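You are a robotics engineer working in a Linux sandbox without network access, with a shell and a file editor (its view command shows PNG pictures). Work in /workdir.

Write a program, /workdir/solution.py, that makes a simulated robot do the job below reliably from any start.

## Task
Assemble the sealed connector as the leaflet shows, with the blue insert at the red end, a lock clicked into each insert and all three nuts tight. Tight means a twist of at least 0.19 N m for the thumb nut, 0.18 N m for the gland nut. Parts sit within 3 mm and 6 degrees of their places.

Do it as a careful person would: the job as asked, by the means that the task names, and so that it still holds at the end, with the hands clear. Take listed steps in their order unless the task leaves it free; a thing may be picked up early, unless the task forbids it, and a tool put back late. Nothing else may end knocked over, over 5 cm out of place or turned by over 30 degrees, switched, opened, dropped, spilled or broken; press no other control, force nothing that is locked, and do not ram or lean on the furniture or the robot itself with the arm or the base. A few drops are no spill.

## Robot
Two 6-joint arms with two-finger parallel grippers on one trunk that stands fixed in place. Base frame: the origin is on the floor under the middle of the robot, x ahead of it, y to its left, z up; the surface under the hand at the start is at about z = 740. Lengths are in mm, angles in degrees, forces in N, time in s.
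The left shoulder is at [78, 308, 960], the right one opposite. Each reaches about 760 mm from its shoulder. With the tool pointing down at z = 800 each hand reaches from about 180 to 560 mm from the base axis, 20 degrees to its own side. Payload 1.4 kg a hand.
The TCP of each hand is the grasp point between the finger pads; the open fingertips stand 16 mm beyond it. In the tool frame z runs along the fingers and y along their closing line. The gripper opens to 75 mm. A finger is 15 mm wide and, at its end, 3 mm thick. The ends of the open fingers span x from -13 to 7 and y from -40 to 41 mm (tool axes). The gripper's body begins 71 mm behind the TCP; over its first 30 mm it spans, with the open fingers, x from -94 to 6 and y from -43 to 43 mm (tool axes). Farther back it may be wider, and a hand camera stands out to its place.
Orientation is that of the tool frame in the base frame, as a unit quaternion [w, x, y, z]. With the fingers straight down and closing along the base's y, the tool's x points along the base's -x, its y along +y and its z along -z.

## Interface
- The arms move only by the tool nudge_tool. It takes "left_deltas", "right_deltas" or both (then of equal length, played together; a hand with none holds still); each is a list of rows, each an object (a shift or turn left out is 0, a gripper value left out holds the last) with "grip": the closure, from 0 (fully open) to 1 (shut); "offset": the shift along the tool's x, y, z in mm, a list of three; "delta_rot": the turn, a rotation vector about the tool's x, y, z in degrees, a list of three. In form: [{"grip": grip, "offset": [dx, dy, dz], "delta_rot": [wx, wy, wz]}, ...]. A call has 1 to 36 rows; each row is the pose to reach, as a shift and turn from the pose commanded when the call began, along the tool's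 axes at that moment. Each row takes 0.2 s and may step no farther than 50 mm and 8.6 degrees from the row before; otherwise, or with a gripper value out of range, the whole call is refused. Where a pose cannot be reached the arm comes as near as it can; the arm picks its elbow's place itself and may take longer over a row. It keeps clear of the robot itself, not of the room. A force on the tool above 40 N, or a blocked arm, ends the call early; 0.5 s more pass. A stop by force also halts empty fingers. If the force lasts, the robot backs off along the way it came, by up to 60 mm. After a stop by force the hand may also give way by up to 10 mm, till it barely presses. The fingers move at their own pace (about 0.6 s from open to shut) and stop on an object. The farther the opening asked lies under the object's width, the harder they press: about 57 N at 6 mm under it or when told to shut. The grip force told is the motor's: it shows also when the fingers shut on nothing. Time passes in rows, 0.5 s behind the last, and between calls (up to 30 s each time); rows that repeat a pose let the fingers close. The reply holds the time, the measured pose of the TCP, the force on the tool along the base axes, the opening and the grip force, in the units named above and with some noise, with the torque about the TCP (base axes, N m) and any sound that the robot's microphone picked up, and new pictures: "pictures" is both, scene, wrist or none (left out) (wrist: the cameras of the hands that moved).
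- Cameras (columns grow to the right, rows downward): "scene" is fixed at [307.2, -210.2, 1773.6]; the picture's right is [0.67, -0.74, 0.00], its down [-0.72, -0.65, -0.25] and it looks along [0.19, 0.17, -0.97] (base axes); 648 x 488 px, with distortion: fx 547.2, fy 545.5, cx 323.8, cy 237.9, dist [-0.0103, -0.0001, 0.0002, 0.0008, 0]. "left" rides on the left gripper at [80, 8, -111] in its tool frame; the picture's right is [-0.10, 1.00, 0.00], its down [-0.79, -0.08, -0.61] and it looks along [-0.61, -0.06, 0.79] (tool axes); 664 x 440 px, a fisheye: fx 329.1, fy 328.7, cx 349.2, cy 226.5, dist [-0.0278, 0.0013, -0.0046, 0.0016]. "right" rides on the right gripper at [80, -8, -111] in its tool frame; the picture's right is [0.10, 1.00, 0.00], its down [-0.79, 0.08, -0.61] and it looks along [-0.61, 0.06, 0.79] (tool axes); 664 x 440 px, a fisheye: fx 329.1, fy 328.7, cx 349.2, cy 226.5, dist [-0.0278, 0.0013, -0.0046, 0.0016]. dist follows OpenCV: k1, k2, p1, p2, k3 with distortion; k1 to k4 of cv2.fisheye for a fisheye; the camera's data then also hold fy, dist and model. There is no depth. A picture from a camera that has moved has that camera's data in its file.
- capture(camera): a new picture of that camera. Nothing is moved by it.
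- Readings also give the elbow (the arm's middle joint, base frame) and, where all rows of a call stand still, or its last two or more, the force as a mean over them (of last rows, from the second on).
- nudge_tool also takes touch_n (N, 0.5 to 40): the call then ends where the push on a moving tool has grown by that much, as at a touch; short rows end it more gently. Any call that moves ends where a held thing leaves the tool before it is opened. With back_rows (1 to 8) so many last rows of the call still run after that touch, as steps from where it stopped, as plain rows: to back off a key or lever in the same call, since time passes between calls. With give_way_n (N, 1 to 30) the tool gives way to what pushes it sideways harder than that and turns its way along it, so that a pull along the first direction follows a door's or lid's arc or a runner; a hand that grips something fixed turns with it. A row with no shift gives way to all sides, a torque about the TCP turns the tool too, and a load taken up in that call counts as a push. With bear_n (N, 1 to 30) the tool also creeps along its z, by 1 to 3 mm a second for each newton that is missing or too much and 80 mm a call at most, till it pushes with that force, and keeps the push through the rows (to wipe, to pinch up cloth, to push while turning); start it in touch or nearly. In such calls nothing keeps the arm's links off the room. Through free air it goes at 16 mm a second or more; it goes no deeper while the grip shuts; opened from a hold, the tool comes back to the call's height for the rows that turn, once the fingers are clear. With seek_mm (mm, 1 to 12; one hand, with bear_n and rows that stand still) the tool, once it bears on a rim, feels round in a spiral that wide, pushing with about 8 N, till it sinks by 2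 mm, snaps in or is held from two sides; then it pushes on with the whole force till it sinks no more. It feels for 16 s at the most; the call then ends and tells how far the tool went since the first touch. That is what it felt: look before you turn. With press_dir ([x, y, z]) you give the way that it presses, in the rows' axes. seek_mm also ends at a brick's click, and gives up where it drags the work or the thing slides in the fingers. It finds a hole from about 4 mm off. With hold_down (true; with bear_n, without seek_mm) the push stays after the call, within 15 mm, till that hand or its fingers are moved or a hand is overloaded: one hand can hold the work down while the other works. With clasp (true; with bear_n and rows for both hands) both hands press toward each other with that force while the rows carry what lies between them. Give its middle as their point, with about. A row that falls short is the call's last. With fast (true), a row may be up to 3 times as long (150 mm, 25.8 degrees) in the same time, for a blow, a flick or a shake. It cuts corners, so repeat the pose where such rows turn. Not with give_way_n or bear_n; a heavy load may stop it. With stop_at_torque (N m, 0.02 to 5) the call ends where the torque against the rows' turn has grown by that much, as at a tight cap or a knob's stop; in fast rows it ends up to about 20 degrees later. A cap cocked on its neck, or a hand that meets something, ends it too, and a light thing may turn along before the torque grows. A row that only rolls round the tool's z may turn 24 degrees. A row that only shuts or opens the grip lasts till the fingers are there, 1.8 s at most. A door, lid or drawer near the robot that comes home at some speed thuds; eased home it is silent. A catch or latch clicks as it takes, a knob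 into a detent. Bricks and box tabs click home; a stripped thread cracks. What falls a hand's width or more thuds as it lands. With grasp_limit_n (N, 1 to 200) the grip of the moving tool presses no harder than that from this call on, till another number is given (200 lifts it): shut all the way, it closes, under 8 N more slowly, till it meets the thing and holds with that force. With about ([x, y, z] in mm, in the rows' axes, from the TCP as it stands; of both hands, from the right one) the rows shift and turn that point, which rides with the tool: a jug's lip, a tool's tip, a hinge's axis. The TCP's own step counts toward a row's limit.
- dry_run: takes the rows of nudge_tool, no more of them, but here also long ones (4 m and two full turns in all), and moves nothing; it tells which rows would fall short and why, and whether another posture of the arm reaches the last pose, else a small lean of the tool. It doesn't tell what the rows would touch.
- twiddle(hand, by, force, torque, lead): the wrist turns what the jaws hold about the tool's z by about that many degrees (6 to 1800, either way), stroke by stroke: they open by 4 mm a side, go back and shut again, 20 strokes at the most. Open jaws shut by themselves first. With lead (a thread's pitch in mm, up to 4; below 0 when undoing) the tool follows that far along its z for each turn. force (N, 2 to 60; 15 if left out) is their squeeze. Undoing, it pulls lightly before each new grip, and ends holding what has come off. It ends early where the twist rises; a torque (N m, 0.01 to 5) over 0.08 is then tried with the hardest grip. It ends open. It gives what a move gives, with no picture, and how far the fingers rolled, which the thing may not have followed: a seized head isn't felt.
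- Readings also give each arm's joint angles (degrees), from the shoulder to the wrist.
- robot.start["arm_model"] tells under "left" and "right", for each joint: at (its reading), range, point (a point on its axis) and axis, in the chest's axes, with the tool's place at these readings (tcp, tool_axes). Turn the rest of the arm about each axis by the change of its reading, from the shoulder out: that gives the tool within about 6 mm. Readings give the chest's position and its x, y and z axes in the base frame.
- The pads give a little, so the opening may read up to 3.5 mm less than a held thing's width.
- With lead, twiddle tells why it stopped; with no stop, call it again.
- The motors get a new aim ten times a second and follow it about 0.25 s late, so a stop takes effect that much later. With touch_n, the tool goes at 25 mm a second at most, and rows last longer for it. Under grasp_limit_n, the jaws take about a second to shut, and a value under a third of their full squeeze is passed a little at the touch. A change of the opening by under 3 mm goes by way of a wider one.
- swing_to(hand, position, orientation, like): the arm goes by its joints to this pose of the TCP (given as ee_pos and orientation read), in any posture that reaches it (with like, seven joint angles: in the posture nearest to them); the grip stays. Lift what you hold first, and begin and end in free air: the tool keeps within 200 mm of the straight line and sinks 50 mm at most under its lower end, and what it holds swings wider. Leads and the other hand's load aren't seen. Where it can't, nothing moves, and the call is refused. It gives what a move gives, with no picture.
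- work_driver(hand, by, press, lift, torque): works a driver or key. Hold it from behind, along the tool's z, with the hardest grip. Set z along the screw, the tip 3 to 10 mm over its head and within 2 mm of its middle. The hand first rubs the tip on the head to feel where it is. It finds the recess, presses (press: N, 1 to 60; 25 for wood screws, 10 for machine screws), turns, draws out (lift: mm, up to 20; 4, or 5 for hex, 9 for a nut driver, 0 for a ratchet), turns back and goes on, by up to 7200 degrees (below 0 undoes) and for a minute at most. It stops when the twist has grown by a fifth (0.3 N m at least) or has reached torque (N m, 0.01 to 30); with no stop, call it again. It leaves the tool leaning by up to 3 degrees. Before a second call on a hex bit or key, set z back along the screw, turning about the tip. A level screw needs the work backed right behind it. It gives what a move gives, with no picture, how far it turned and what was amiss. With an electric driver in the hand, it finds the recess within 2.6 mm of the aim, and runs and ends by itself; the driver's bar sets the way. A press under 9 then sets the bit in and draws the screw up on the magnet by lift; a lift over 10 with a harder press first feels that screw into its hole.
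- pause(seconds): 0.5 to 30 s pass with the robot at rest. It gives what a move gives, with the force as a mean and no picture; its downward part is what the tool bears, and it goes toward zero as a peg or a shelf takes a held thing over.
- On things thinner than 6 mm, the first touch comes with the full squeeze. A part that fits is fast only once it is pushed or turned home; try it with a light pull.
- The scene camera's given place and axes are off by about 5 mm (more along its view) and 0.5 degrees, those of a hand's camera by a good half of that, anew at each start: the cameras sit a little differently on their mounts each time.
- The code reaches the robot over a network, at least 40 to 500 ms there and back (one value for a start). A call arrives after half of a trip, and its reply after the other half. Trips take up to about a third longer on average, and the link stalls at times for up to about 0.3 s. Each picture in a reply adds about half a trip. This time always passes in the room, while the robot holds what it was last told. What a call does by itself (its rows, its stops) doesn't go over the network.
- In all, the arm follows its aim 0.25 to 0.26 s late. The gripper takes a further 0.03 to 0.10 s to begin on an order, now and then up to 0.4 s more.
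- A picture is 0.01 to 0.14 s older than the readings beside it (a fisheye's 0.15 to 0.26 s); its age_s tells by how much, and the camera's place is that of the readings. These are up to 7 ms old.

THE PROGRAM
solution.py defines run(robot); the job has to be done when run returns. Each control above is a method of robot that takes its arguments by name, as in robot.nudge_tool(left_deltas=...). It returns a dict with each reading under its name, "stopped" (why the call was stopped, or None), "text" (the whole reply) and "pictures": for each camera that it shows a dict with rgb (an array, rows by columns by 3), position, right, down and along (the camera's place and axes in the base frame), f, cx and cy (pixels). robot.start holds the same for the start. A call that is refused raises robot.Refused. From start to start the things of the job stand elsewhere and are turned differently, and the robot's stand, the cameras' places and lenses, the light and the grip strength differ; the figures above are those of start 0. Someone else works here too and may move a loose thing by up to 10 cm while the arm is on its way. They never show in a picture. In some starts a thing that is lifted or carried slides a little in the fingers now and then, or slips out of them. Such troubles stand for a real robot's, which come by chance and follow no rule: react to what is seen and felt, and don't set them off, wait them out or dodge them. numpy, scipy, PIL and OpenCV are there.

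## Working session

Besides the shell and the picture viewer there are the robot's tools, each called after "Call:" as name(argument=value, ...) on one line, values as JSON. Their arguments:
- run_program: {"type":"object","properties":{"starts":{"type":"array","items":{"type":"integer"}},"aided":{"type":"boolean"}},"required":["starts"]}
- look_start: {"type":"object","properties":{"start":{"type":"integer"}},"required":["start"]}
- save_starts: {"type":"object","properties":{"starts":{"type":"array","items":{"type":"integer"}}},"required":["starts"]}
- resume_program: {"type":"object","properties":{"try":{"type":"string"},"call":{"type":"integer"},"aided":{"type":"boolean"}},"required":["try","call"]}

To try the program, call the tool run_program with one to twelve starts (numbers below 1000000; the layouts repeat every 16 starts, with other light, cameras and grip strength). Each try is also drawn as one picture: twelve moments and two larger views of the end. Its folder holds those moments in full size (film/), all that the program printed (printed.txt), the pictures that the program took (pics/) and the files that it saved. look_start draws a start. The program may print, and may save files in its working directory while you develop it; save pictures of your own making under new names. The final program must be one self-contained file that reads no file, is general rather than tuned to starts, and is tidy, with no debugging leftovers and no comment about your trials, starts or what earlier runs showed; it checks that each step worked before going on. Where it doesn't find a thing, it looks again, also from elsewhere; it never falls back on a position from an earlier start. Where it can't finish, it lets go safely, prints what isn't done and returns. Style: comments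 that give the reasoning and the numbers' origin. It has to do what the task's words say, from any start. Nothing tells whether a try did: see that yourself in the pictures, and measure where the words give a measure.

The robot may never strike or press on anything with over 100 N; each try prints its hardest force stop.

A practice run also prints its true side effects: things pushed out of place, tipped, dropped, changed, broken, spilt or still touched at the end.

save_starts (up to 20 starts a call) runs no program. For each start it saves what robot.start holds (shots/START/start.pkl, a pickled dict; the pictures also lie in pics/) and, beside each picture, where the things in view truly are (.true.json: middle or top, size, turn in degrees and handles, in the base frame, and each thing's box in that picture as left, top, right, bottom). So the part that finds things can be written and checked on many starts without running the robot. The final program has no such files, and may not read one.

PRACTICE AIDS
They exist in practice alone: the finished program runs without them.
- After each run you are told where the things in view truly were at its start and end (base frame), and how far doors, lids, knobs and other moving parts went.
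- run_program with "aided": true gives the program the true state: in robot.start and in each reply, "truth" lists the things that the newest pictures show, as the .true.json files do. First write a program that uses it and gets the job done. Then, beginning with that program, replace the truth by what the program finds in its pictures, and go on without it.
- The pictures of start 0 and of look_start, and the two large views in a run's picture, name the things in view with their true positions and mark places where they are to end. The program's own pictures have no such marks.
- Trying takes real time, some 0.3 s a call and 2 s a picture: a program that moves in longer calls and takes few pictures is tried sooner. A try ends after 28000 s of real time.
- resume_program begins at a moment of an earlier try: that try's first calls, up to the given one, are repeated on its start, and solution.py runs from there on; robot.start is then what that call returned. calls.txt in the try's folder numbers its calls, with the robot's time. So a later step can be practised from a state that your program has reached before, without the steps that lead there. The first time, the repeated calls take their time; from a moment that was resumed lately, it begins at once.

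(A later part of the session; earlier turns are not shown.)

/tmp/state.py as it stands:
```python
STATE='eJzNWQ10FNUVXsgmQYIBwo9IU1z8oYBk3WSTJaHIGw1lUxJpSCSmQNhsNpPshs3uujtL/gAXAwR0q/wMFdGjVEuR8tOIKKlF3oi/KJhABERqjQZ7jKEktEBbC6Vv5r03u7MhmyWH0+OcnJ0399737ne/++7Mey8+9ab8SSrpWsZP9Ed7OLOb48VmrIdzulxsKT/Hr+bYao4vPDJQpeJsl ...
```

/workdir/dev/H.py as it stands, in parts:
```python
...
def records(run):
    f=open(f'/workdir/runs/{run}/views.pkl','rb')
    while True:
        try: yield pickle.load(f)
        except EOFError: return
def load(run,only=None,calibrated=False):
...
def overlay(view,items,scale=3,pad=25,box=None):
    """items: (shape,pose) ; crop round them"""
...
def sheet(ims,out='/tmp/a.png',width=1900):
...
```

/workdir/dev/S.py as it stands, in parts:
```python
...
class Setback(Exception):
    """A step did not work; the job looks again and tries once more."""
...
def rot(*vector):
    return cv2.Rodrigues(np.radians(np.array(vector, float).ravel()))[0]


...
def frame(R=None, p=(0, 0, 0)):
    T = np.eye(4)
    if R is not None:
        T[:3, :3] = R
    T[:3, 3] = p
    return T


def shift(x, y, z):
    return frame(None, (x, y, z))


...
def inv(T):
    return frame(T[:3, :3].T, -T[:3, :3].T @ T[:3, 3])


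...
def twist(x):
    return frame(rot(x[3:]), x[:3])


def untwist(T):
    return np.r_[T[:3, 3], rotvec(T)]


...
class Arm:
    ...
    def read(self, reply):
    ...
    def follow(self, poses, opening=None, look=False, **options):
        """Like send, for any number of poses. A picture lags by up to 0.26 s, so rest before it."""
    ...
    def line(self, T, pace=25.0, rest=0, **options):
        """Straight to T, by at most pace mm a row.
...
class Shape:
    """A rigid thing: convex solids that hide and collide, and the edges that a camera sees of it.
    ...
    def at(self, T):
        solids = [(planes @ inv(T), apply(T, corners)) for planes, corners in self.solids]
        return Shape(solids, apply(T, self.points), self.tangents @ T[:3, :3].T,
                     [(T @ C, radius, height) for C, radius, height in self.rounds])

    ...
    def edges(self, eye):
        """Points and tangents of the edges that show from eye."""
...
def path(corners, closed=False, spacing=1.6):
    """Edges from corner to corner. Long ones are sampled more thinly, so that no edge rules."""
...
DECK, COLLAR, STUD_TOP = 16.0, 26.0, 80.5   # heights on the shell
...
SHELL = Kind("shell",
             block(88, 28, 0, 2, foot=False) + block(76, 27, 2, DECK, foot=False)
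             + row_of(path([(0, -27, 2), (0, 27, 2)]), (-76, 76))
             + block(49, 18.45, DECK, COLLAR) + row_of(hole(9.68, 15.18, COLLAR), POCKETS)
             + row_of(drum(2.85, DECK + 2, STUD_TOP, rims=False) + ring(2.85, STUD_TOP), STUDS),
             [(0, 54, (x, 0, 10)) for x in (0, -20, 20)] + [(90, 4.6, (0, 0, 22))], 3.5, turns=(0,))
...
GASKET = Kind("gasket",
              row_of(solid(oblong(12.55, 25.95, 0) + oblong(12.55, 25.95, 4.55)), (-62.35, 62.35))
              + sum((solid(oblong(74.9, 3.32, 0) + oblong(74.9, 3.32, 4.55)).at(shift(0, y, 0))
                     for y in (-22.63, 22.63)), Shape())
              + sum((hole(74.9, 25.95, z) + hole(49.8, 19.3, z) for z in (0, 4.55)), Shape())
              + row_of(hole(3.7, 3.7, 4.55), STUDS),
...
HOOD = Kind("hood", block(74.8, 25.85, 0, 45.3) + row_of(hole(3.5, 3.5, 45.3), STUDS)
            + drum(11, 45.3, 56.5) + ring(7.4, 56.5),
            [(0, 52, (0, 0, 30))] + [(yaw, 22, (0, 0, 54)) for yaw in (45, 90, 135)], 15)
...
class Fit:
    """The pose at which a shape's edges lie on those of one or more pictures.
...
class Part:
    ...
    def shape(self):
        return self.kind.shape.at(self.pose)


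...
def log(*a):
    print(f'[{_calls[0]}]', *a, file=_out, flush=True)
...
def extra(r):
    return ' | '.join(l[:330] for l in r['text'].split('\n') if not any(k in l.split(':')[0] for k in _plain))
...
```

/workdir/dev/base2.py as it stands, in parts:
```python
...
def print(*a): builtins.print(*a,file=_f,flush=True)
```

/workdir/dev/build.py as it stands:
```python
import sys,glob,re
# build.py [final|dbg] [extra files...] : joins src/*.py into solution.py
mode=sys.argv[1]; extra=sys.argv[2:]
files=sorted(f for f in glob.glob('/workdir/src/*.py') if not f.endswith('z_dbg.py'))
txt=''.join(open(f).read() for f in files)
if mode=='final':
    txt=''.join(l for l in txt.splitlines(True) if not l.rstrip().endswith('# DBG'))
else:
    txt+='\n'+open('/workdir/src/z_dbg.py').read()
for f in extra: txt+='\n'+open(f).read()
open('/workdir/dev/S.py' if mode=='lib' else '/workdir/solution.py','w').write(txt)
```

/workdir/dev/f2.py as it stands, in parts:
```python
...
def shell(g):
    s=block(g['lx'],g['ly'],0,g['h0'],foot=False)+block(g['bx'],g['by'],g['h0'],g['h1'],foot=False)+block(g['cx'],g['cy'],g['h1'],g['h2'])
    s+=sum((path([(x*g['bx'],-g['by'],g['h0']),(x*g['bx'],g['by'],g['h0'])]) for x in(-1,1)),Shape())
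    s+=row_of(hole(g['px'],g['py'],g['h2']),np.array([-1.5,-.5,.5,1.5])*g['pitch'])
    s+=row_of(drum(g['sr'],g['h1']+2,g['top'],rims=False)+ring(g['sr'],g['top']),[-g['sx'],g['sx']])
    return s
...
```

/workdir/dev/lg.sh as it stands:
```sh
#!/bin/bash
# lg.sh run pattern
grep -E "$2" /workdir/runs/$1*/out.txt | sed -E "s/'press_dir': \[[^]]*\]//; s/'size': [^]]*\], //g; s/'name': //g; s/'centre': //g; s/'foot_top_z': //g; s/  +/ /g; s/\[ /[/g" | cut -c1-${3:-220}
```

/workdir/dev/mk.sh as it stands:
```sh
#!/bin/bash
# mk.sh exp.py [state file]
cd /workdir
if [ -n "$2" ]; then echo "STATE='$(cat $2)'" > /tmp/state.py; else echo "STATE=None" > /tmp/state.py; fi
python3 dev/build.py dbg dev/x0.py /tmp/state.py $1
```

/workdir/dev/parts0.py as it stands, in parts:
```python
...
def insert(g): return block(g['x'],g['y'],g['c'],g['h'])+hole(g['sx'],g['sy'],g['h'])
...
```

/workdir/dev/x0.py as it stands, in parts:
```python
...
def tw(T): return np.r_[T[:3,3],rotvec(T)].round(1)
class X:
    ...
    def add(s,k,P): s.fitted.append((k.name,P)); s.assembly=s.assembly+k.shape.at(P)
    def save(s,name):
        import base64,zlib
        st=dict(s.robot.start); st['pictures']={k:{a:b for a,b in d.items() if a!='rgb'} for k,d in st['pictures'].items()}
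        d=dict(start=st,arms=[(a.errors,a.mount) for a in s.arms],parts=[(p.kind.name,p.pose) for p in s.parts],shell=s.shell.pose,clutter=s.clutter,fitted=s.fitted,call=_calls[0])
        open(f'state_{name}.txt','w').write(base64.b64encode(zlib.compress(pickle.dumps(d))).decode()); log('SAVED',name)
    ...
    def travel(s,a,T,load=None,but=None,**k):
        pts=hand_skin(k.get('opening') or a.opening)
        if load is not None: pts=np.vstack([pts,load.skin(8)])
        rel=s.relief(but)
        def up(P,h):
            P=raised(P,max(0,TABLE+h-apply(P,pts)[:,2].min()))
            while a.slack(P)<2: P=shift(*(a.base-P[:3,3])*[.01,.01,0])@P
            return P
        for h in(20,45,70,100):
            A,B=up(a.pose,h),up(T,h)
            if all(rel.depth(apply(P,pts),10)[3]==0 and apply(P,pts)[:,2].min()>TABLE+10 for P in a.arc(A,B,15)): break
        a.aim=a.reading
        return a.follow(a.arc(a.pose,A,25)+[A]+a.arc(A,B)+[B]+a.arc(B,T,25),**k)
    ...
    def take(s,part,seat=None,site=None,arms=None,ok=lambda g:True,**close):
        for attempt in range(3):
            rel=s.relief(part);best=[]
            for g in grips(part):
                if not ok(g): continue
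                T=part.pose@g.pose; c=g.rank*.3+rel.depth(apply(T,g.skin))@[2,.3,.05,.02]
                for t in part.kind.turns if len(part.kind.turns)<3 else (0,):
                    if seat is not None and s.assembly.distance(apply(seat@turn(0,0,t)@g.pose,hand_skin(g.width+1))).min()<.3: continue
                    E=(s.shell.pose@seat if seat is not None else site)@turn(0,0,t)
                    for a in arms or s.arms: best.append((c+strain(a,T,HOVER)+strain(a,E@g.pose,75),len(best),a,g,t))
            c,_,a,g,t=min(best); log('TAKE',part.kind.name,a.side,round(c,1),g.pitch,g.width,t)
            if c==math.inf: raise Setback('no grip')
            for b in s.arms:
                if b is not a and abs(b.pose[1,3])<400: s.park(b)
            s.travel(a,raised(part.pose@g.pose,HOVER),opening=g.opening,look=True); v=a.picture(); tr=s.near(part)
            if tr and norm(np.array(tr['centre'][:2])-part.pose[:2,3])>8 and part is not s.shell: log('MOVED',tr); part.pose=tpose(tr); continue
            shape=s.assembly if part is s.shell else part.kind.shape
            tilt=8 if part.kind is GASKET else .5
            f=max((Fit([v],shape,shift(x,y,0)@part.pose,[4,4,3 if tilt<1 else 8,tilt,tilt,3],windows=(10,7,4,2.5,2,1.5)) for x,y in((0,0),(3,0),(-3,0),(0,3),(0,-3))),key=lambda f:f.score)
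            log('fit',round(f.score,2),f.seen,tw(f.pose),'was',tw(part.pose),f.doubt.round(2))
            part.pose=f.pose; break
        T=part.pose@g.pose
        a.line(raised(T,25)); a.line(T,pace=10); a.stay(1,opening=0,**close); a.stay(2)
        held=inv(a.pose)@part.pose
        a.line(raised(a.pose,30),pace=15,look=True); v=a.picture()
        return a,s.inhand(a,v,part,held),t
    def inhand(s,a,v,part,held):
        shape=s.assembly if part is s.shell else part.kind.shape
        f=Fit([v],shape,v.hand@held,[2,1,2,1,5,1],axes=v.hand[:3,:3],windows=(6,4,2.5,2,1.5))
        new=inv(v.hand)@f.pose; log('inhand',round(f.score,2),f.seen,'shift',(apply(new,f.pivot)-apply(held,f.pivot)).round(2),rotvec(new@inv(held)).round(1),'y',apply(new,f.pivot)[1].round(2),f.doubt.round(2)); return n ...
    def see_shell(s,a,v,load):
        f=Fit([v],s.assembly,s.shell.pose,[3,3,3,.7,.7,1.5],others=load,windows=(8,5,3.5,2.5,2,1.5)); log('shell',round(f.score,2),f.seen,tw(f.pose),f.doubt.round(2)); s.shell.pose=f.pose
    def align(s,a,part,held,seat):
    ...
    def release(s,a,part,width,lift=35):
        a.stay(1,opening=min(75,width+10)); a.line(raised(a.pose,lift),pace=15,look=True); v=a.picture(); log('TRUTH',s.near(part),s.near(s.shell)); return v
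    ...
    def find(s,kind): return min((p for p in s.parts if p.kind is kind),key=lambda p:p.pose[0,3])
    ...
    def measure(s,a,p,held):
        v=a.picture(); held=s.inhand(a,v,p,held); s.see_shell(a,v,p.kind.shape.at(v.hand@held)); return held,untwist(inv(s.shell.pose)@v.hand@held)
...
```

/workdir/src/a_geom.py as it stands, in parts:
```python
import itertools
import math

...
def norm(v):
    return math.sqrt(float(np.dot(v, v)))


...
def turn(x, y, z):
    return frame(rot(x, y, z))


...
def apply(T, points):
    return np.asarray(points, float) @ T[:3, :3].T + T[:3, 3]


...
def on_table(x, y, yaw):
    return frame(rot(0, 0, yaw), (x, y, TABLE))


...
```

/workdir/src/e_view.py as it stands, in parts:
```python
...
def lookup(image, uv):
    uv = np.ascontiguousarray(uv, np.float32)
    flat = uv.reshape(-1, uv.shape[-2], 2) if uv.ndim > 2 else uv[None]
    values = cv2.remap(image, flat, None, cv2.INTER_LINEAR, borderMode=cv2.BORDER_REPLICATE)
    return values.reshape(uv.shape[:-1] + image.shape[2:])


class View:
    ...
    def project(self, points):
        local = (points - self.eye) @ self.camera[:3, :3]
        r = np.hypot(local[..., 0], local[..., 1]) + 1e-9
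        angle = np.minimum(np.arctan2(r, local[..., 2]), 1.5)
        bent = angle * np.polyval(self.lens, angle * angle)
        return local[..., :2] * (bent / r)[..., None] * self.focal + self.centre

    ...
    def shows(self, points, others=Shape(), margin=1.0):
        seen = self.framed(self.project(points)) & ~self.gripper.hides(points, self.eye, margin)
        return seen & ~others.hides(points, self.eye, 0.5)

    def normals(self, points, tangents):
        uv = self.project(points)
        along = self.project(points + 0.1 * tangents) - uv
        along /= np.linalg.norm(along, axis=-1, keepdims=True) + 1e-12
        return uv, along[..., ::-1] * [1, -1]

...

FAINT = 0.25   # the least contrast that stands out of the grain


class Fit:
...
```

```bash
cd /workdir; python3 - <<'EOF'
import sys; sys.path.insert(0,'/workdir/dev')
from H import *
r,arms,V=load('014_start7',calibrated=True)
v=V[6]
for w in V[2:]:
    T={t['name']:t for t in w.truth}
    print([ (T[n]['centre'],T[n]['yaw'],T[n]['foot_top_z']) for n in('connector shell','gasket') if n in T])
print(T['connector shell'])
P=frame(rot(2.,2.3,0)@rot(0,0,-69.9),(444.7,-76.3,740.5))
G=Fit([v],GASKET.shape,P@shift(1.1,.2,83.8),[2,2,2,2,2,2]).pose
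P=Fit([v],SHELL.shape,P,[3,3,3,.7,.7,1.5],others=GASKET.shape.at(G)).pose
print(untwist(inv(P)@G))
sheet([overlay(v,[(SHELL.shape,P),(GASKET.shape,G)],scale=3,box=(280,0,440,320)),overlay(v,[],scale=3,box=(280,0,440,320)),overlay(V[1],[],scale=4,box=(20,0,200,120))])
EOF
```

```text
[([443.0, -77.0, 780.0], -70.0, [740.0, 821.0]), ([446.0, -80.0, 841.0], -70.0, [839.0, 844.0])]
[([443.0, -77.0, 780.0], -70.0, [740.0, 821.0]), ([444.0, -81.0, 826.0], -70.0, [823.0, 829.0])]
[([443.0, -77.0, 780.0], -70.0, [740.0, 821.0]), ([444.0, -82.0, 826.0], -70.0, [820.0, 831.0])]
[([443.0, -77.0, 780.0], -70.0, [740.0, 821.0]), ([445.0, -83.0, 826.0], -70.0, [820.0, 832.0])]
[([443.0, -77.0, 780.0], -70.0, [740.0, 821.0]), ([446.0, -85.0, 826.0], -70.0, [820.0, 832.0])]
[([443.0, -77.0, 780.0], -70.0, [740.0, 821.0]), ([446.0, -85.0, 825.0], -70.0, [820.0, 829.0])]
[([443.0, -77.0, 780.0], -70.0, [740.0, 821.0]), ([446.0, -85.0, 825.0], -70.0, [821.0, 829.0])]
{'name': 'connector shell', 'centre': [443.0, -77.0, 780.0], 'size': [176.0, 56.0, 81.0], 'yaw': -70.0, 'tilt': 0, 'foot_top_z': [740.0, 821.0]}
[ 1.27924137  1.60663952 83.02550956 -1.78165357 -0.33780304 -2.17109131]
```

View /tmp/a.png

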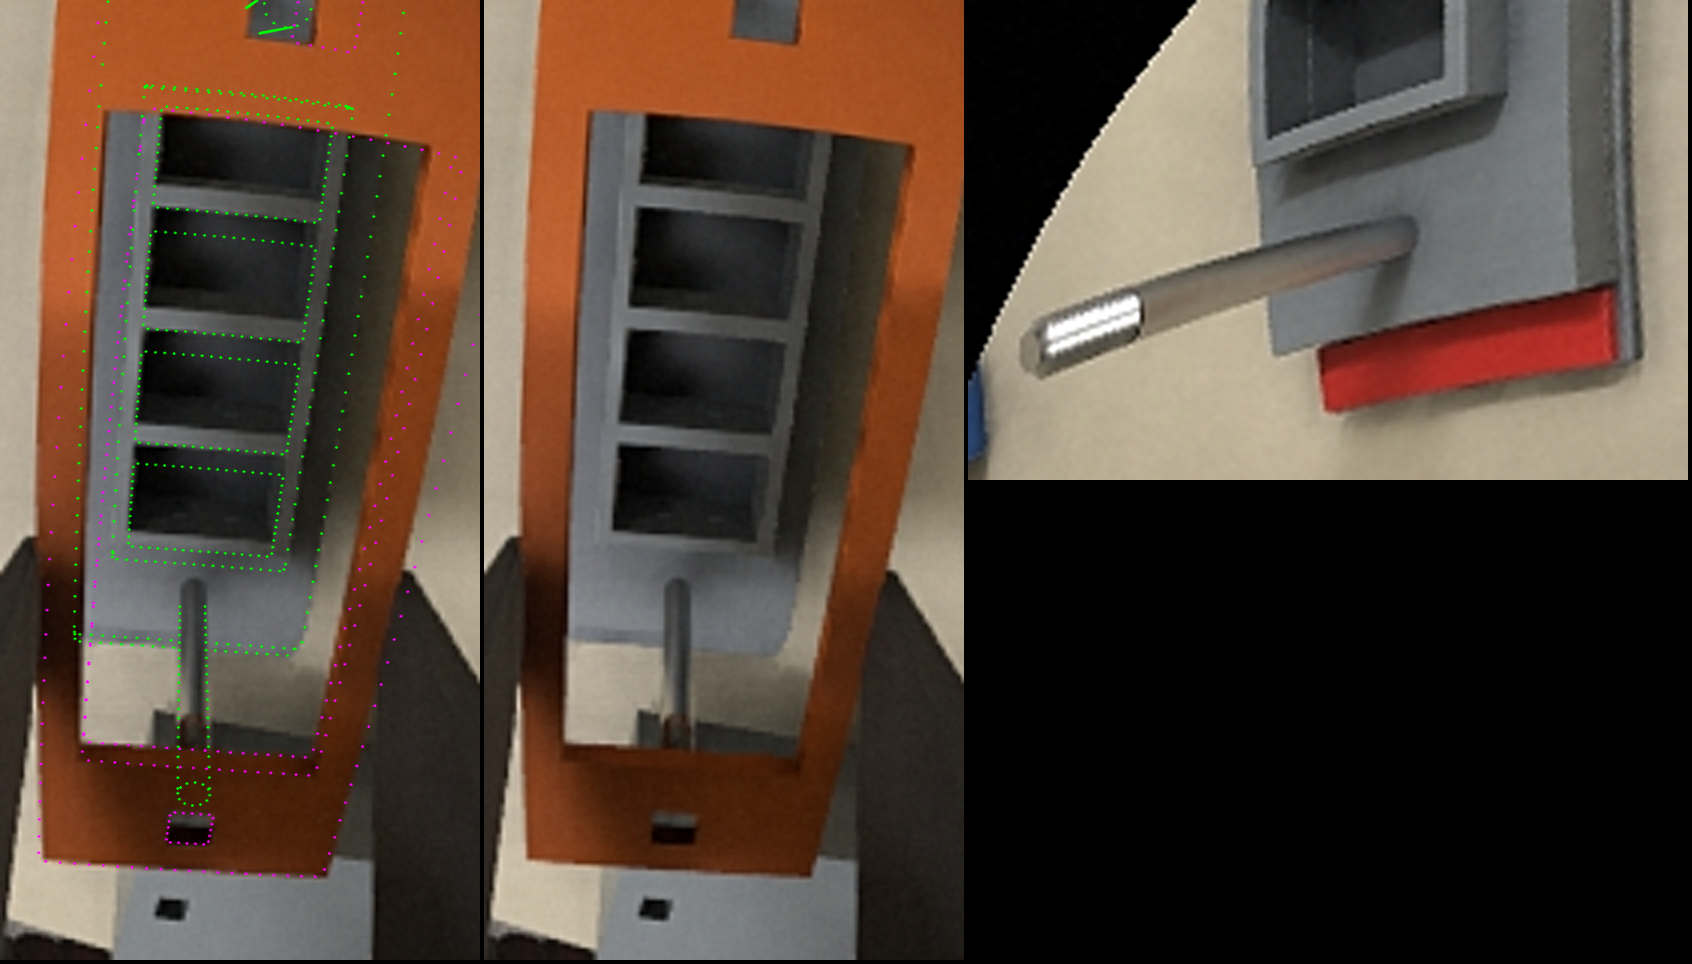

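```bash
cd /workdir; for r in 012_start7 014_start7 005_start0 005_start15; do stat -c '%y %n' runs/$r/solution.py runs/$r/out.txt runs/$r/film.png | cut -c12-19,36-; tail -1 runs/$r/calls.txt; grep -c view runs/$r/out.txt; done; grep -n "" runs/012_start7/printed.txt | head -5; python3 - <<'EOF'
import sys; sys.path.insert(0,'/workdir/dev')
from H import *
r,arms,V=load('014_start7',only=[])
for a in arms.values(): print(a.low,a.high)
print(r.start['text'][:1500])
EOF
```

```text
13:23:59 runs/012_start7/solution.py
13:31:14 runs/012_start7/out.txt
00:00:00 runs/012_start7/film.png
181 342.9 s nudge_tool
63
13:47:50 runs/014_start7/solution.py
13:48:48 runs/014_start7/out.txt
00:00:00 runs/014_start7/film.png
37 78.2 s nudge_tool
9
11:59:39 runs/005_start0/solution.py
12:00:43 runs/005_start0/out.txt
00:00:00 runs/005_start0/film.png
20 46.6 s nudge_tool
14
12:00:13 runs/005_start15/solution.py
12:01:08 runs/005_start15/out.txt
00:00:00 runs/005_start15/film.png
20 46.4 s nudge_tool
14
[-148.  -88.    2.  -88.    2. -118.] [173. 118. 175.  88. 178. 118.]
[-148.  -88.    2.  -88.    2. -118.] [173. 118. 175.  88. 178. 118.]
time_s: 48.9
left_ee_pos: [269.8, 428.4, 986.0]
left_orientation: [0.0, -0.002, 1.0, 0.003]
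left_wrist_force: [0.0, -0.2, 0.1]
left_ft_torque: [0.04, -0.01, 0.0]
left_grip_width: 75.2
left_gripper_force: 0.1
left_joint angles: [-26.7, 2.5, 0.0, 100.7, 76.7, 90.3, -26.5]
left_elbow: [88.1, 314.0, 1223.9]
right_ee_pos: [445.9, -81.7, 831.5]
right_orientation: [-0.06, 0.806, -0.579, -0.106]
right_wrist_force: [-1.2, -0.1, 0.0]
right_ft_torque: [-0.02, -0.02, 0.02]
right_grip_width: 65.2
right_gripper_force: 0.1
right_joint angles: [29.7, 44.4, 0.0, 75.8, 58.6, 76.0, -78.7]
right_elbow: [238.0, -199.0, 1148.9]
right joints allow a turn about the tool's z of: [200.0, -30.0]
chest position: [-0.1, -0.1, 960.1]
chest axes: [[1.0, 0.0, 0.0], [0.0, 1.0, 0.0], [0.0, 0.0, 1.0]]
```

```bash
cd /workdir; python3 - <<'EOF'
s=open('src/e_view.py').read()
s=s.replace('''

FAINT = 0.25''','''
    @functools.cached_property
    def crests(self):
        """The picture's edges, thinned and made alike in strength, as vectors at twice their angle.

        Doubling the angle drops the sign of the contrast, which depends on what lies behind a part.
        """
        gx, gy = (cv2.Sobel(self.image, -1, *order) / 8 for order in ((1, 0), (0, 1)))
        field = np.dstack([(gx * gx - gy * gy).sum(2), 2 * (gx * gy).sum(2)])
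        size, angle = cv2.cartToPolar(field[..., 0], field[..., 1])
        pixels = np.dstack(np.meshgrid(*map(np.arange, self.size)))
        normal = np.dstack([np.cos(angle / 2), np.sin(angle / 2)])
        crest = (size >= lookup(size, pixels + normal)) & (size >= lookup(size, pixels - normal))
        trust = np.clip(np.sqrt(size / (self.image.mean(2) + 10)) / FAINT - 0.8, 0, 1) * crest
        return 3 * cv2.GaussianBlur(field * (trust / (size + 1e-6))[..., None], (0, 0), 1.2)

    def votes(self, shape, pose, moves, others=Shape()):
        """About what share of a shape's edges lies on the picture's, for each shift of its pose."""
        points, tangents = shape.edges(apply(inv(pose), self.eye))
        points, tangents = apply(pose, points), tangents @ pose[:3, :3].T
        seen = np.flatnonzero(self.shows(points, others))
        seen = seen[::1 + len(seen) // 150]
        if len(seen) < 8:
            return np.zeros(len(moves))
        c, s = self.normals(points[seen], tangents[seen])[1].T
        found = lookup(self.crests, self.project(points[seen] + moves[:, None]))
        return (found[..., 0] * (c * c - s * s) + found[..., 1] * 2 * c * s).mean(1)


FAINT = 0.25''')
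s=s.rstrip('\n')+'''


def lattice(reach, step, axes=np.eye(3)):
    """Shifts on a grid, as far as reach along each of the axes."""
    ticks = [np.arange(-(limit // step), limit // step + 1) * step for limit in reach]
    return np.array(list(itertools.product(*ticks))) @ axes.T


def likeliest(view, shape, poses, moves, others=Shape(), count=4):
    """The few best of all the poses under all the shifts, no two of them alike."""
    votes = np.array([view.votes(shape, pose, moves, others) for pose in poses])
    corners, chosen = shape.corners, []
    for index in np.argsort(-votes, axis=None)[:40 * count]:
        pose = shift(*moves[index % len(moves)]) @ poses[index // len(moves)]
        uv = view.project(apply(pose, corners))
        if all(np.linalg.norm(uv - other, axis=1).mean() > 3.5 for _, other in chosen):
            chosen.append((pose, uv))
            if len(chosen) == count:
                break
    return [pose for pose, _ in chosen]


def locate(view, shape, pose, spread, axes=np.eye(3), others=Shape()):
    """Like Fit, but searching first: a fit alone can settle on the far side of a thin wall."""
    spread, centre = np.array(spread, float), apply(pose, shape.corners.mean(0))
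    step = norm(centre - view.eye) / 150   # about 2 px
    notch = math.degrees(3 * step / np.ptp(shape.corners, axis=0).max())
    wide = spread[3:] == spread[3:].max()
    poses = [shift(*centre) @ turn(*angles) @ shift(*-centre) @ pose
             for angles in lattice(2 * spread[3:] * wide, notch, axes)]
    sight = np.abs((centre - view.eye) @ axes)   # a shift along the line of sight hardly shows
    moves = lattice(2.5 * spread[:3] * (sight < sight.max()), step, axes)
    fits = [Fit([view], shape, guess, spread, pose, axes, others)
            for guess in likeliest(view, shape, poses, moves, others)]
    return max(fits, key=lambda fit: fit.score)


'''
open('src/e_view.py','w').write(s)
s=open('src/a_geom.py').read()
s=s.replace('import itertools\n','import functools\nimport itertools\n')
open('src/a_geom.py','w').write(s)
EOF
python3 - <<'EOF'
import sys; sys.path.insert(0,'/workdir/dev')
from H import *
r,arms,V=load('014_start7',calibrated=True)
for v in V[2:]:
    T={t['name']:t for t in v.truth}
    P=on_table(444.3,-76.5,-70); t=time.time()
    G0=P@shift(0,0,100 if v is V[2] else 84); G0[:3,3]=apply(v.hand,[0,0,0])+[-8.5,21,-15]
    g=locate(v,GASKET.shape,G0,[4,4,4,2,2,3]); G=g.pose
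    f=locate(v,SHELL.shape,P,[4,4,3,1,1,1.5],others=GASKET.shape.at(G))
    print(round(g.score,2),untwist(inv(v.hand)@G)[:3].round(1),round(f.score,2),untwist(f.pose).round(1),untwist(inv(f.pose)@G).round(1),(np.array(T['gasket']['centre'])-T['connector shell']['centre'])@rot(0,0,-70),round(time.time()-t,2))
sheet([overlay(v,[(SHELL.shape,f.pose),(GASKET.shape,G)],scale=2.5,box=(280,0,440,320))])
EOF
```

```text
0.88 [19.2 -0.2 15.7] 0.89 [443.2 -72.7 739.9   0.4  -0.1 -70.1] [ 3.6  2.  99.7 -1.1  0.1  0.6] [ 3.84513829  1.79301743 61.        ] 0.21
0.84 [19.2 -0.2 15.8] 0.86 [443.8 -73.5 740.2   0.1   0.1 -70.3] [ 4.5 -0.3 84.  -0.1  0.6  0. ] [ 4.10079063 -0.42838795 46.        ] 0.21
0.86 [19.2 -0.2 15.8] 0.89 [443.9 -73.5 740.1   0.2  -0.2 -70.2] [ 5.2 -0.3 83.8  0.2  2.6 -0. ] [ 5.04048325 -0.7704081  46.        ] 0.21
0.85 [19.3 -0.2 15.8] 0.88 [444.1 -73.9 739.8   0.1  -0.2 -70.1] [ 6.7 -0.2 83.9  0.3  2.6 -0.1] [ 6.32219601 -0.17273562 46.        ] 0.22
0.84 [19.2 -0.2 15.8] 0.89 [443.6 -73.3 740.1   0.4   0.1 -70.2] [ 8.1  0.3 84.  -0.3  2.5  0.4] [ 8.5436014   0.08291672 46.        ] 0.21
0.87 [19.2 -0.2 16.2] 0.9 [442.9 -72.3 740.    0.1   0.1 -69.9] [ 8.2  0.2 82.5  0.3  1.3  0.3] [ 8.5436014   0.08291672 45.        ] 0.21
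0.87 [19.2 -0.2 16.2] 0.91 [442.3 -71.5 739.3   0.2  -0.1 -69.9] [ 8.2  0.4 82.6 -0.4  1.3  0.3] [ 8.5436014   0.08291672 45.        ] 0.21
```

```bash
cd /workdir; python3 - <<'EOF'
s=open('dev/x0.py').read()
s=s.replace("f=Fit([v],shape,v.hand@held,[2,1,2,1,5,1],axes=v.hand[:3,:3],windows=(6,4,2.5,2,1.5))","f=locate(v,shape,v.hand@held,[2,1,2,1,3,1],axes=v.hand[:3,:3])")
s=s.replace("f=Fit([v],s.assembly,s.shell.pose,[3,3,3,.7,.7,1.5],others=load,windows=(8,5,3.5,2.5,2,1.5))","f=locate(v,s.assembly,s.shell.pose,[4,4,3,.7,.7,1.5],others=load)")
s=s.replace("f=max((Fit([v],shape,shift(x,y,0)@part.pose,[4,4,3 if tilt<1 else 8,tilt,tilt,3],windows=(10,7,4,2.5,2,1.5)) for x,y in((0,0),(3,0),(-3,0),(0,3),(0,-3))),key=lambda f:f.score)","f=locate(v,shape,part.pose,[4,4,3 if tilt<1 else 8,tilt,tilt,3])")
open('dev/x0.py','w').write(s)
EOF
cat > dev/x7.py <<'EOF'
def lower(x,p,seat,top,offs,ok=lambda g:abs(g.pitch)<=15,over=3.5):
    a,held,t=x.take(p,seat,arms=[x.R],ok=ok); t=turn(0,0,t)
    H=lambda z,ox=0,oy=0,yaw=0:x.shell.pose@shift(ox,oy,z-seat[2,3])@seat@turn(0,0,yaw)@t@inv(held)
    def show(tag,new=False):
        nonlocal held
        h,e=x.measure(a,p,held); Q=inv(shift(*seat[:2,3],0))@twist(e)@inv(t); log('ST',tag,tw(Q),a.force.round(1),x.shell.pose[:2,3].round(1),extra(a.reply))
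        if new: held=h
        return Q
    rel=lambda:inv(shift(*seat[:2,3],0))@inv(x.shell.pose)@a.pose@held@inv(t)
    if p.kind is HOOD:
        for side in(1,-1):
            x.travel(a,H(top+12,0,side*70),load=p.kind.shape.at(held),but=p,look=True); show('side',True)
    else: x.travel(a,H(top+14),load=p.kind.shape.at(held),but=p,look=True); show('high',True)
    for off in offs:
        a.line(H(top+5,*off),pace=8,rest=1,look=p.kind is not HOOD)
        if p.kind is not HOOD: show('above',True)
        a.line(H(top+2,*off),pace=8); a.follow([H(top,*off),H(top-over,*off),H(top-over,*off)]); log('ST touch',off,tw(rel()),a.force.round(1))
        out=a.pose[:3,3]-a.base; out[2]=0; out/=norm(out); tang=np.cross([0,0,1],out)
        for k in range(4):
            if rel()[2,3]<top-over+1.3: break
            rows=[]
            for i in range(16):
                u=2*k+(i+1)/8; rows.append(shift(*(out*(.6+.4*u)*math.cos(math.tau*u)+tang*(1+1.*u)*math.sin(math.tau*u)))@H(top-over,off[0],off[1],off[2]+min(2,.5*u)*math.sin(math.tau*u*1.5)))
            a.follow(rows+[H(top-over,*off)]*2); log('ST spiral',k,tw(rel()),a.force.round(1))
        a.follow([H(top-over-4,*off)]*2,look=p.kind is not HOOD); log('ST probe',tw(rel()),a.force.round(1))
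        good=rel()[2,3]<top-over-2
        if p.kind is not HOOD: show('after')
        if off is not offs[-1]:
            a.follow([H(z,*off) for z in(top-3,top+1,top+5)])
            if p.kind is HOOD: a.line(H(top+12,0,70),look=True); show('side',True)
    if not good: raise Setback('no')
    for z in(60,45,30,seat[2,3]+4,seat[2,3],seat[2,3]-3):
        a.follow([H(z+4),H(z)]); log('ST',z,tw(rel()),a.force.round(1),extra(a.reply))
        if a.force[2]>10: break
    a.follow([H(seat[2,3])]*2)
    x.release(a,p,a.opening,80 if p.kind is GASKET else 50); x.parts.remove(p); x.add(p.kind,seat); x.save(p.kind.name)
def run(robot):
    x=X(robot,STATE)
    lower(x,x.find(GASKET),shift(0,0,DECK),STUD_TOP,[(2,0,0),(-1.5,1.5,1),(0,-2,-1),(0,0,0)])
    lower(x,x.find(HOOD),shift(0,0,DECK+4.55),STUD_TOP,[(0,0,0),(-1.5,1.5,1),(0,-2,-1),(0,0,0)],ok=lambda g:abs(g.pitch)<=30 and g.width>40)
EOF
dev/mk.sh dev/x7.py runs/007_start7/state_shell.txt
```

```text
(no output)
```

Call:
resume_program(try="007_start7", call=22, aided=true)

```text
start 7: the program ran to its end; ended at 207 s after 77 calls; force stops 0; side effects: gasket rest was pushed out of place; picture: runs/015_start7/film.png
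truly, at the start (base frame, mm): connector shell middle [480.0, -15.0, 780.0], turned -90.0 degrees; blue contact insert middle [559.0, 34.0, 758.0], turned -78.0 degrees; white contact insert middle [531.0, 121.0, 758.0], turned 69.0 degrees; green contact insert middle [554.0, 172.0, 758.0], turned 38.0 degrees; yellow contact insert middle [368.0, 108.0, 758.0], turned -13.0 degrees; gasket middle [294.0, -8.0, 749.0], turned 107.0 degrees; connector hood middle [553.0, -192.0, 768.0], turned -168.0 degrees; insert lock middle [290.0, 124.0, 750.0], turned 140.0 degrees; insert lock middle [440.0, 128.0, 750.0], turned 110.0 degrees; insert lock middle [440.0, 222.0, 757.0], turned 3.0 degrees; insert lock middle [630.0, 175.0, 750.0], turned -122.0 degrees; thumb nut middle [381.0, -155.0, 747.0], turned -85.0 degrees; thumb nut middle [305.0, -144.0, 747.0], turned -140.0 degrees; gland nut middle [291.0, -241.0, 749.0], turned 149.0 degrees; gasket rest middle [353.0, -15.0, 746.0], turned -90.0 degrees; clothes peg middle [350.0, 430.0, 745.0], turned -10.0 degrees
truly, at the end (base frame, mm): connector shell middle [337.0, -114.0, 780.0], turned -72.0 degrees; blue contact insert middle [559.0, 34.0, 758.0], turned -78.0 degrees; white contact insert middle [531.0, 121.0, 758.0], turned 69.0 degrees; green contact insert middle [554.0, 172.0, 758.0], turned 38.0 degrees; yellow contact insert middle [368.0, 108.0, 758.0], turned -13.0 degrees; gasket middle [336.0, -114.0, 758.0], turned -72.0 degrees; connector hood middle [447.0, -79.0, 768.0], turned -73.0 degrees; insert lock middle [290.0, 124.0, 750.0], turned 140.0 degrees; insert lock middle [440.0, 128.0, 750.0], turned 110.0 degrees; insert lock middle [440.0, 222.0, 757.0], turned 3.0 degrees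; insert lock middle [630.0, 175.0, 750.0], turned -122.0 degrees; thumb nut middle [317.0, -179.0, 747.0], turned -95.0 degrees; thumb nut middle [305.0, -144.0, 747.0], turned -140.0 degrees; gland nut middle [291.0, -241.0, 749.0], turned 149.0 degrees; gasket rest middle [277.0, -27.0, 746.0], turned -95.0 degrees; clothes peg middle [350.0, 430.0, 745.0], turned -10.0 degrees
```

```bash
cd /workdir; dev/lg.sh 015 'TAKE|fit|ST|TRUTH|SAVED' 170
```

```text
[22] TAKE gasket right 3.1 0 52 0
[23] fit 0.55 282 [296.4 -5. 744.3 -2.3 2.8 107.1] was [294. -8. 740. 0. 0. 107.] [0.11 0.34 0.85 0.55 0.68 0.13]
[30] ST high [3.5 0.5 96.4 -0.8 0.3 0.3] [0.1 -1. 0.4] [443.5 -72.6] 
[31] ST above [3.2 -0.9 84. -0.3 0.4 -0.5] [0.4 0.1 -0. ] [443.1 -71.5] 
[33] ST touch (2, 0, 0) [1.3 0.4 78.2 0.3 0.1 -0.3] [0.4 -0.4 -0.6]
[34] ST probe [1.2 0.1 74.4 0.3 0.1 -0.4] [-0.1 -0.1 0.3]
[34] ST after [0.8 0.3 74.7 0.3 0.1 -0.3] [-0.1 -0.1 0.3] [443.1 -71.8] 
[36] ST above [-0.1 2.5 86.8 0.5 0.2 0.7] [-1.7 -0.8 -0. ] [442.8 -71.4] 
[38] ST touch (-1.5, 1.5, 1) [-1.8 1.7 80.3 -0.1 -0.2 1.1] [-0.2 0.2 6.2]
[39] ST spiral 0 [-1.7 1.6 80.4 -0.1 -0. 1.2] [-1.1 0. 6.8]
[40] ST spiral 1 [-3.3 1.4 80.5 -0.2 0.2 1.1] [1. 1.3 6.8]
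[41] ST spiral 2 [-3.8 2.3 81. 0. 0.6 0.9] [2.1 0.8 5.2]
[42] ST spiral 3 [-2.5 2.7 80.2 0.4 0.1 1.1] [1. 0.6 5.5]
[43] ST probe [-2.5 2.4 79.5 0.5 0.1 1.1] [0.9 0. 12.4]
[43] ST after [-1.1 1.9 80.4 0.9 -0.5 1.6] [0.9 0. 12.4] [442. -69.8] 
[45] ST above [-0.3 -4. 83.5 -0.5 -0.7 -0.9] [1.3 0.4 -0.4] [443.6 -70.4] 
[47] ST touch (0, -2, -1) [-0.2 -1.1 80.1 -0.1 -0. -1.1] [-0.3 0.5 3. ]
[48] ST spiral 0 [-0.6 -0.8 79.8 0.2 0. -1.1] [0.3 0.1 3.9]
[49] ST spiral 1 [-0.3 -0.9 77.9 -0.3 0.3 -1.1] [-0.4 0.7 0.8]
[50] ST probe [-1.1 -1. 74.5 -0.2 0.3 -1.1] [0.1 0.3 0.2]
[50] ST after [0.3 0. 75.1 -0.4 0. -0. ] [0.1 0.3 0.2] [442.5 -69. ] 
[52] ST above [-0.4 1.3 87.2 0.7 0.1 0. ] [-1.8 -0.8 -0.2] [441.8 -69.5] 
[54] ST touch (0, 0, 0) [0. -0.5 79.1 0.2 0. 0. ] [-0.9 1. -0.1]
[55] ST spiral 0 [0.1 -1.2 76.3 -0. -0. 0. ] [-1.4 -0.6 -1.1]
[56] ST probe [0.4 -1. 73.8 0.1 -0. -0.1] [-0.1 0.3 -0.1]
[56] ST after [-0.4 -0.7 73.2 -0. -0.3 -0. ] [-0.1 0.3 -0.1] [441.9 -70.1] 
[57] ST 60 [0.2 -0.7 65.8 -0.1 -0. -0. ] [-0.9 -0.3 13.2] 
[60] TRUTH {'gasket', [441.0, -75.0, 758.0], 'yaw': -73.0, 'tilt': 0, [756.0, 761.0]} {'connector shell', [442.0, -75.0, 780.0], 'yaw': -73.0, 'tilt': 0, [740.0, 821.0]}
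[60] SAVED gasket
[60] TAKE hood right 2.4 15 52 0
[61] fit 0.89 259 [553.5 -191.1 739.7 -0.3 -0.3 -167.9] was [553. -192. 740. -0. -0. -168.] [0.11 0.06 0.17 0.29 0.13 0.07]
[67] ST side [-2.4 67.6 99. 1.9 -0.6 -0.1] [-1.1 -0.6 -1.5] [437.1 -75.8] 
[68] ST side [-1.3 -69.5 89. 0.8 -0.3 -0.7] [-0.1 -0.2 -2.7] [442.3 -76.6] 
[71] ST touch (0, 0, 0) [-0.8 0. 77.3 -0.1 0.1 0.3] [0.9 0.3 -1.9]
[72] ST probe [-0.6 -1.1 73.2 -0.2 0.1 0.3] [-0.2 0.4 -1. ]
[75] ST touch (-1.5, 1.5, 1) [-1. 1.1 79. -0.1 -0.3 1.2] [-0.6 0.3 -0.7]
[76] ST spiral 0 [-1.1 1.1 77.3 -0.1 -0.3 1.1] [-0.8 -0.4 -2.8]
[77] ST probe [-0.6 1.7 75. 0.1 -0.3 1. ] [-0.3 0.1 -2.8]
[79] ST side [1.6 56.9 89.5 0. 0. -0.1] [0.9 0.7 -1.3] [442.5 -77.6] 
[82] ST touch (0, -2, -1) [-0.5 -1.6 78.2 0.1 0.1 -1.1] [0.4 0.4 -2.4]
[83] ST probe [-0.3 -1. 75.1 0.1 0.1 -1.1] [-0.7 -0.4 -2.3]
[85] ST side [0.8 55.4 88.2 -0.2 -0. -0.4] [1.2 0.7 -1.8] [443.5 -78.7] 
[88] ST touch (0, 0, 0) [-0.2 0.5 79.4 0.2 0.1 0.1] [0.4 0.1 -2.1]
[89] ST spiral 0 [0.2 -0.3 77.5 -0. -0. -0.1] [-0.1 0.1 -2.6]
[90] ST probe [-0.1 -0.6 74.9 -0. -0. -0.1] [0.4 -0.7 -2.7]
[91] ST 60 [-0.1 0.4 62.1 0.1 0. -0.1] [-0.4 0.4 -1.8] 
[92] ST 45 [-0.6 0.5 47.7 0.1 0. -0.1] [-0.2 0.3 -1.3] 
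[93] ST 30 [-0.6 0.5 32.7 0.1 0. -0.1] [0.9 0. -1.3] 
[94] ST 24.55 [-0.5 0. 27.3 0.1 0. -0.1] [0.6 -0.3 -2.2] 
[95] ST 20.55 [-0.3 0.6 23.3 0.1 0. -0.1] [0.4 -0.3 -3.2] 
[96] ST 17.55 [-0.2 -0.3 19.4 0.1 0. -0.1] [-0.6 0. -2.1] 
[99] TRUTH {'connector hood', [447.0, -79.0, 768.0], 'yaw': -73.0, 'tilt': 0, [740.0, 797.0]} {'connector shell', [337.0, -114.0, 780.0], 'yaw': -72.0, 'tilt': 0, [740.0,
[99] SAVED hood
```

```bash
cd /workdir; dev/lg.sh 015 '^\[(5[6-9]|6[0-8])\] (r |shell|inh)' 150;  python3 - <<'EOF'
import sys; sys.path.insert(0,'/workdir/dev')
from H import *
for i,v in enumerate(records('015_start7')):
    T={t['name']:t for t in v['truth']}
    print(i,v['call'],T.get('connector shell',{}).get('centre'),end='; ')
EOF
```

```text
[56] r 3 at [447.4 -90.5 824.8] err [-0.9 -0.7 0.8 -0. -0.1 -0.1] F [-0.1 0.3 -0.1] w 50.8 
[56] inhand 0.83 260 shift [0.04 -0.01 -0.03] [-0. -0. -0.] y 0.06 [0.09 0.05 0.17 0.41 0.17 0.06]
[56] shell 0.87 410 [441.9 -70.1 740.2 0. 0.1 -72.5] [0.08 0.09 0.31 0.21 0.2 0.08]
[57] r 2 at [447.6 -91.1 817.3] err [-0.5 -0.4 5.8 -0.1 0.1 -0. ] F [-0.9 -0.3 13.2] w 50.8 
[58] r 2 at [447.5 -90.3 771.7] err [-0.5 0.3 4.1 0. 0.2 -0. ] F [-2.1 -1.1 9.9] w 50.8 
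[59] r 1 at [447.8 -89.3 773.3] err [0.3 1. 1.6 0.1 -0.1 0. ] F [-0. -0.2 -0.2] w 60.8 
[60] r 7 at [448.5 -90.3 847. ] err [0.8 -0.9 -6.3 -0. 0.2 0. ] F [1.2 0.1 -1. ] w 60.8 
[61] r 17 at [550.3 -192.3 827. ] err [-1.1 0. 2.1 -0.3 -0.2 -0.2] F [-3.4 -1.7 0.9] w 66.0 
[62] r 1 at [552.3 -191. 803.8] err [0.2 0.3 -0.9 0.2 -0. -0. ] F [-2. 0. 0.3] w 66.0 
[63] r 3 at [552.2 -191.3 780.5] err [0.1 -0.1 0.9 0.1 0.2 -0. ] F [0. -0.5 0.9] w 66.0 
[64] r 1 at [551.9 -191.1 780.4] err [-0.3 0.2 -0.1 -0. -0. 0.3] F [0.4 0.2 0.8] w 51.6 
[65] r 2 at [551.9 -191.1 780.4] err [0. 0. 0. 0. 0. 0.] F [0.6 0.3 2. ] w 51.6 
[66] r 3 at [549.7 -191.8 805.4] err [-2.2 -0.6 -5. -0. 0.5 0. ] F [0.2 0. -2.3] w 51.6 
[66] inhand 0.83 280 shift [-0.94 0.08 -0.7 ] [0.1 -0. -0.1] y -0.09 [0.05 0.05 0.09 0.2 0.07 0.06]
[67] r 18 at [504.9 -54.9 873.4] err [-1.4 -1.4 2.1 -0.3 -0.2 -0.1] F [-1.1 -0.6 -1.5] w 51.6 
[67] inhand 0.83 280 shift [0.01 0.03 -0.08] [-0.1 -0. 0. ] y -0.06 [0.04 0.05 0.09 0.19 0.07 0.06]
[67] shell 0.85 348 [437.1 -75.8 737. -1.5 1.5 -72.4] [0.21 0.09 0.4 0.15 0.21 0.1 ]
[68] r 10 at [380.6 -99.4 869.3] err [4.9 -0.7 -2.2 0.1 -0.8 0.2] F [-0.1 -0.2 -2.7] w 51.6 
[68] inhand 0.83 280 shift [-0.05 -0.01 0.06] [0. 0. -0.] y -0.07 [0.05 0.05 0.09 0.2 0.07 0.06]
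[68] shell 0.04 489 [442.3 -76.6 738.3 -1.4 1.6 -71.4] [0.32 1.02 1.61 0.62 0.65 0.51]
0 23 [443.0, -77.0, 780.0]; 1 28 [443.0, -77.0, 780.0]; 2 30 [443.0, -77.0, 780.0]; 3 31 [443.0, -77.0, 780.0]; 4 34 [443.0, -77.0, 780.0]; 5 36 [443.0, -77.0, 780.0]; 6 43 [443.0, -75.0, 780.0]; 7 45 [443.0, -75.0, 780.0]; 8 50 [443.0, -75.0, 780.0]; 9 52 [442.0, -75.0, 780.0]; 10 56 [442.0, -75.0, 780.0]; 11 60 [442.0, -75.0, 780.0]; 12 61 [442.0, -75.0, 780.0]; 13 66 [442.0, -75.0, 780.0]; 14 67 [442.0, -75.0, 780.0]; 15 68 [337.0, -114.0, 780.0]; 16 79 [337.0, -114.0, 780.0]; 17 85 [337.0, -114.0, 780.0]; 18 99 [337.0, -114.0, 780.0]; 
```

```bash
cd /workdir; sed -i 's/for h in(20,45,70,100):/for h in(30,55,80,115):/; s/rel.depth(apply(P,pts),10)\[3\]==0/rel.depth(apply(P,pts),28)[3]==0/' dev/x0.py
cat > dev/x8.py <<'EOF'
def run(robot):
    x=X(robot,STATE); p=x.find(GASKET); seat=shift(0,0,DECK); top=STUD_TOP
    a,held,t=x.take(p,seat,arms=[x.R],ok=lambda g:abs(g.pitch)<=15); t=turn(0,0,t)
    H=lambda z,ox=0,oy=0,yaw=0:x.shell.pose@shift(ox,oy,z-seat[2,3])@seat@turn(0,0,yaw)@t@inv(held)
    def show(tag,new=False):
        nonlocal held
        h,e=x.measure(a,p,held); Q=inv(shift(*seat[:2,3],0))@twist(e)@inv(t); log('ST',tag,tw(Q),a.force.round(1),x.shell.pose[:2,3].round(1),extra(a.reply))
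        if new: held=h
        return Q
    rel=lambda:inv(x.shell.pose)@a.pose@held@inv(t)
    x.travel(a,H(top+14),load=p.kind.shape.at(held),but=p,look=True); show('high',True)
    for off in[(0,0),(1,0),(1.6,0),(2.2,0),(-1,0),(-1.6,0),(-2.2,0),(0,1.2),(0,1.8),(0,-1.2),(0,-1.8)]:
        a.line(H(top+8,*off),pace=8); a.line(H(top+3,*off),pace=3,rest=1); a.line(H(top+1.5,*off),look=True); show(off,True)
        L=[]
        for z in(top-4,top-8,top-11,top-14,top-17,top-20,top-24):
            a.follow([H(z+2,*off),H(z,*off),H(z,*off)]); r=rel()[:3,3].round(1); L.append((float(r[2]),float(a.force[2].round())))
            if r[2]>z+3.2: break
        log('ST  ',L,r[:2])
        a.follow([H(q,*off) for q in np.linspace(z,top+6,6)])
    a.line(H(top+8),pace=8); a.line(H(top+3),pace=3,rest=1)
EOF
dev/mk.sh dev/x8.py runs/007_start7/state_shell.txt
```

```text
(no output)
```

Call:
resume_program(try="007_start7", call=22, aided=true)

```text
start 7: the program ran to its end; ended at 205 s after 100 calls; force stops 0; side effects: shell gasket is still touched; picture: runs/016_start7/film.png
truly, at the start (base frame, mm): connector shell middle [480.0, -15.0, 780.0], turned -90.0 degrees; blue contact insert middle [559.0, 34.0, 758.0], turned -78.0 degrees; white contact insert middle [531.0, 121.0, 758.0], turned 69.0 degrees; green contact insert middle [554.0, 172.0, 758.0], turned 38.0 degrees; yellow contact insert middle [368.0, 108.0, 758.0], turned -13.0 degrees; gasket middle [294.0, -8.0, 749.0], turned 107.0 degrees; connector hood middle [553.0, -192.0, 768.0], turned -168.0 degrees; insert lock middle [290.0, 124.0, 750.0], turned 140.0 degrees; insert lock middle [440.0, 128.0, 750.0], turned 110.0 degrees; insert lock middle [440.0, 222.0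, 757.0], turned 3.0 degrees; insert lock middle [630.0, 175.0, 750.0], turned -122.0 degrees; thumb nut middle [381.0, -155.0, 747.0], turned -85.0 degrees; thumb nut middle [305.0, -144.0, 747.0], turned -140.0 degrees; gland nut middle [291.0, -241.0, 749.0], turned 149.0 degrees; gasket rest middle [353.0, -15.0, 746.0], turned -90.0 degrees; clothes peg middle [350.0, 430.0, 745.0], turned -10.0 degrees
truly, at the end (base frame, mm): connector shell middle [443.0, -77.0, 780.0], turned -70.0 degrees; blue contact insert middle [559.0, 34.0, 758.0], turned -78.0 degrees; white contact insert middle [531.0, 121.0, 758.0], turned 69.0 degrees; green contact insert middle [554.0, 172.0, 758.0], turned 38.0 degrees; yellow contact insert middle [368.0, 108.0, 758.0], turned -13.0 degrees; gasket middle [443.0, -78.0, 826.0], turned -70.0 degrees; connector hood middle [553.0, -192.0, 768.0], turned -168.0 degrees; insert lock middle [290.0, 124.0, 750.0], turned 140.0 degrees; insert lock middle [440.0, 128.0, 750.0], turned 110.0 degrees; insert lock middle [440.0, 222.0, 757.0], turned 3.0 degrees; insert lock middle [630.0, 175.0, 750.0], turned -122.0 degrees; thumb nut middle [381.0, -155.0, 747.0], turned -85.0 degrees; thumb nut middle [305.0, -144.0, 747.0], turned -140.0 degrees; gland nut middle [291.0, -241.0, 749.0], turned 149.0 degrees; gasket rest middle [353.0, -15.0, 746.0], turned -90.0 degrees; clothes peg middle [350.0, 430.0, 745.0], turned -10.0 degrees
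```

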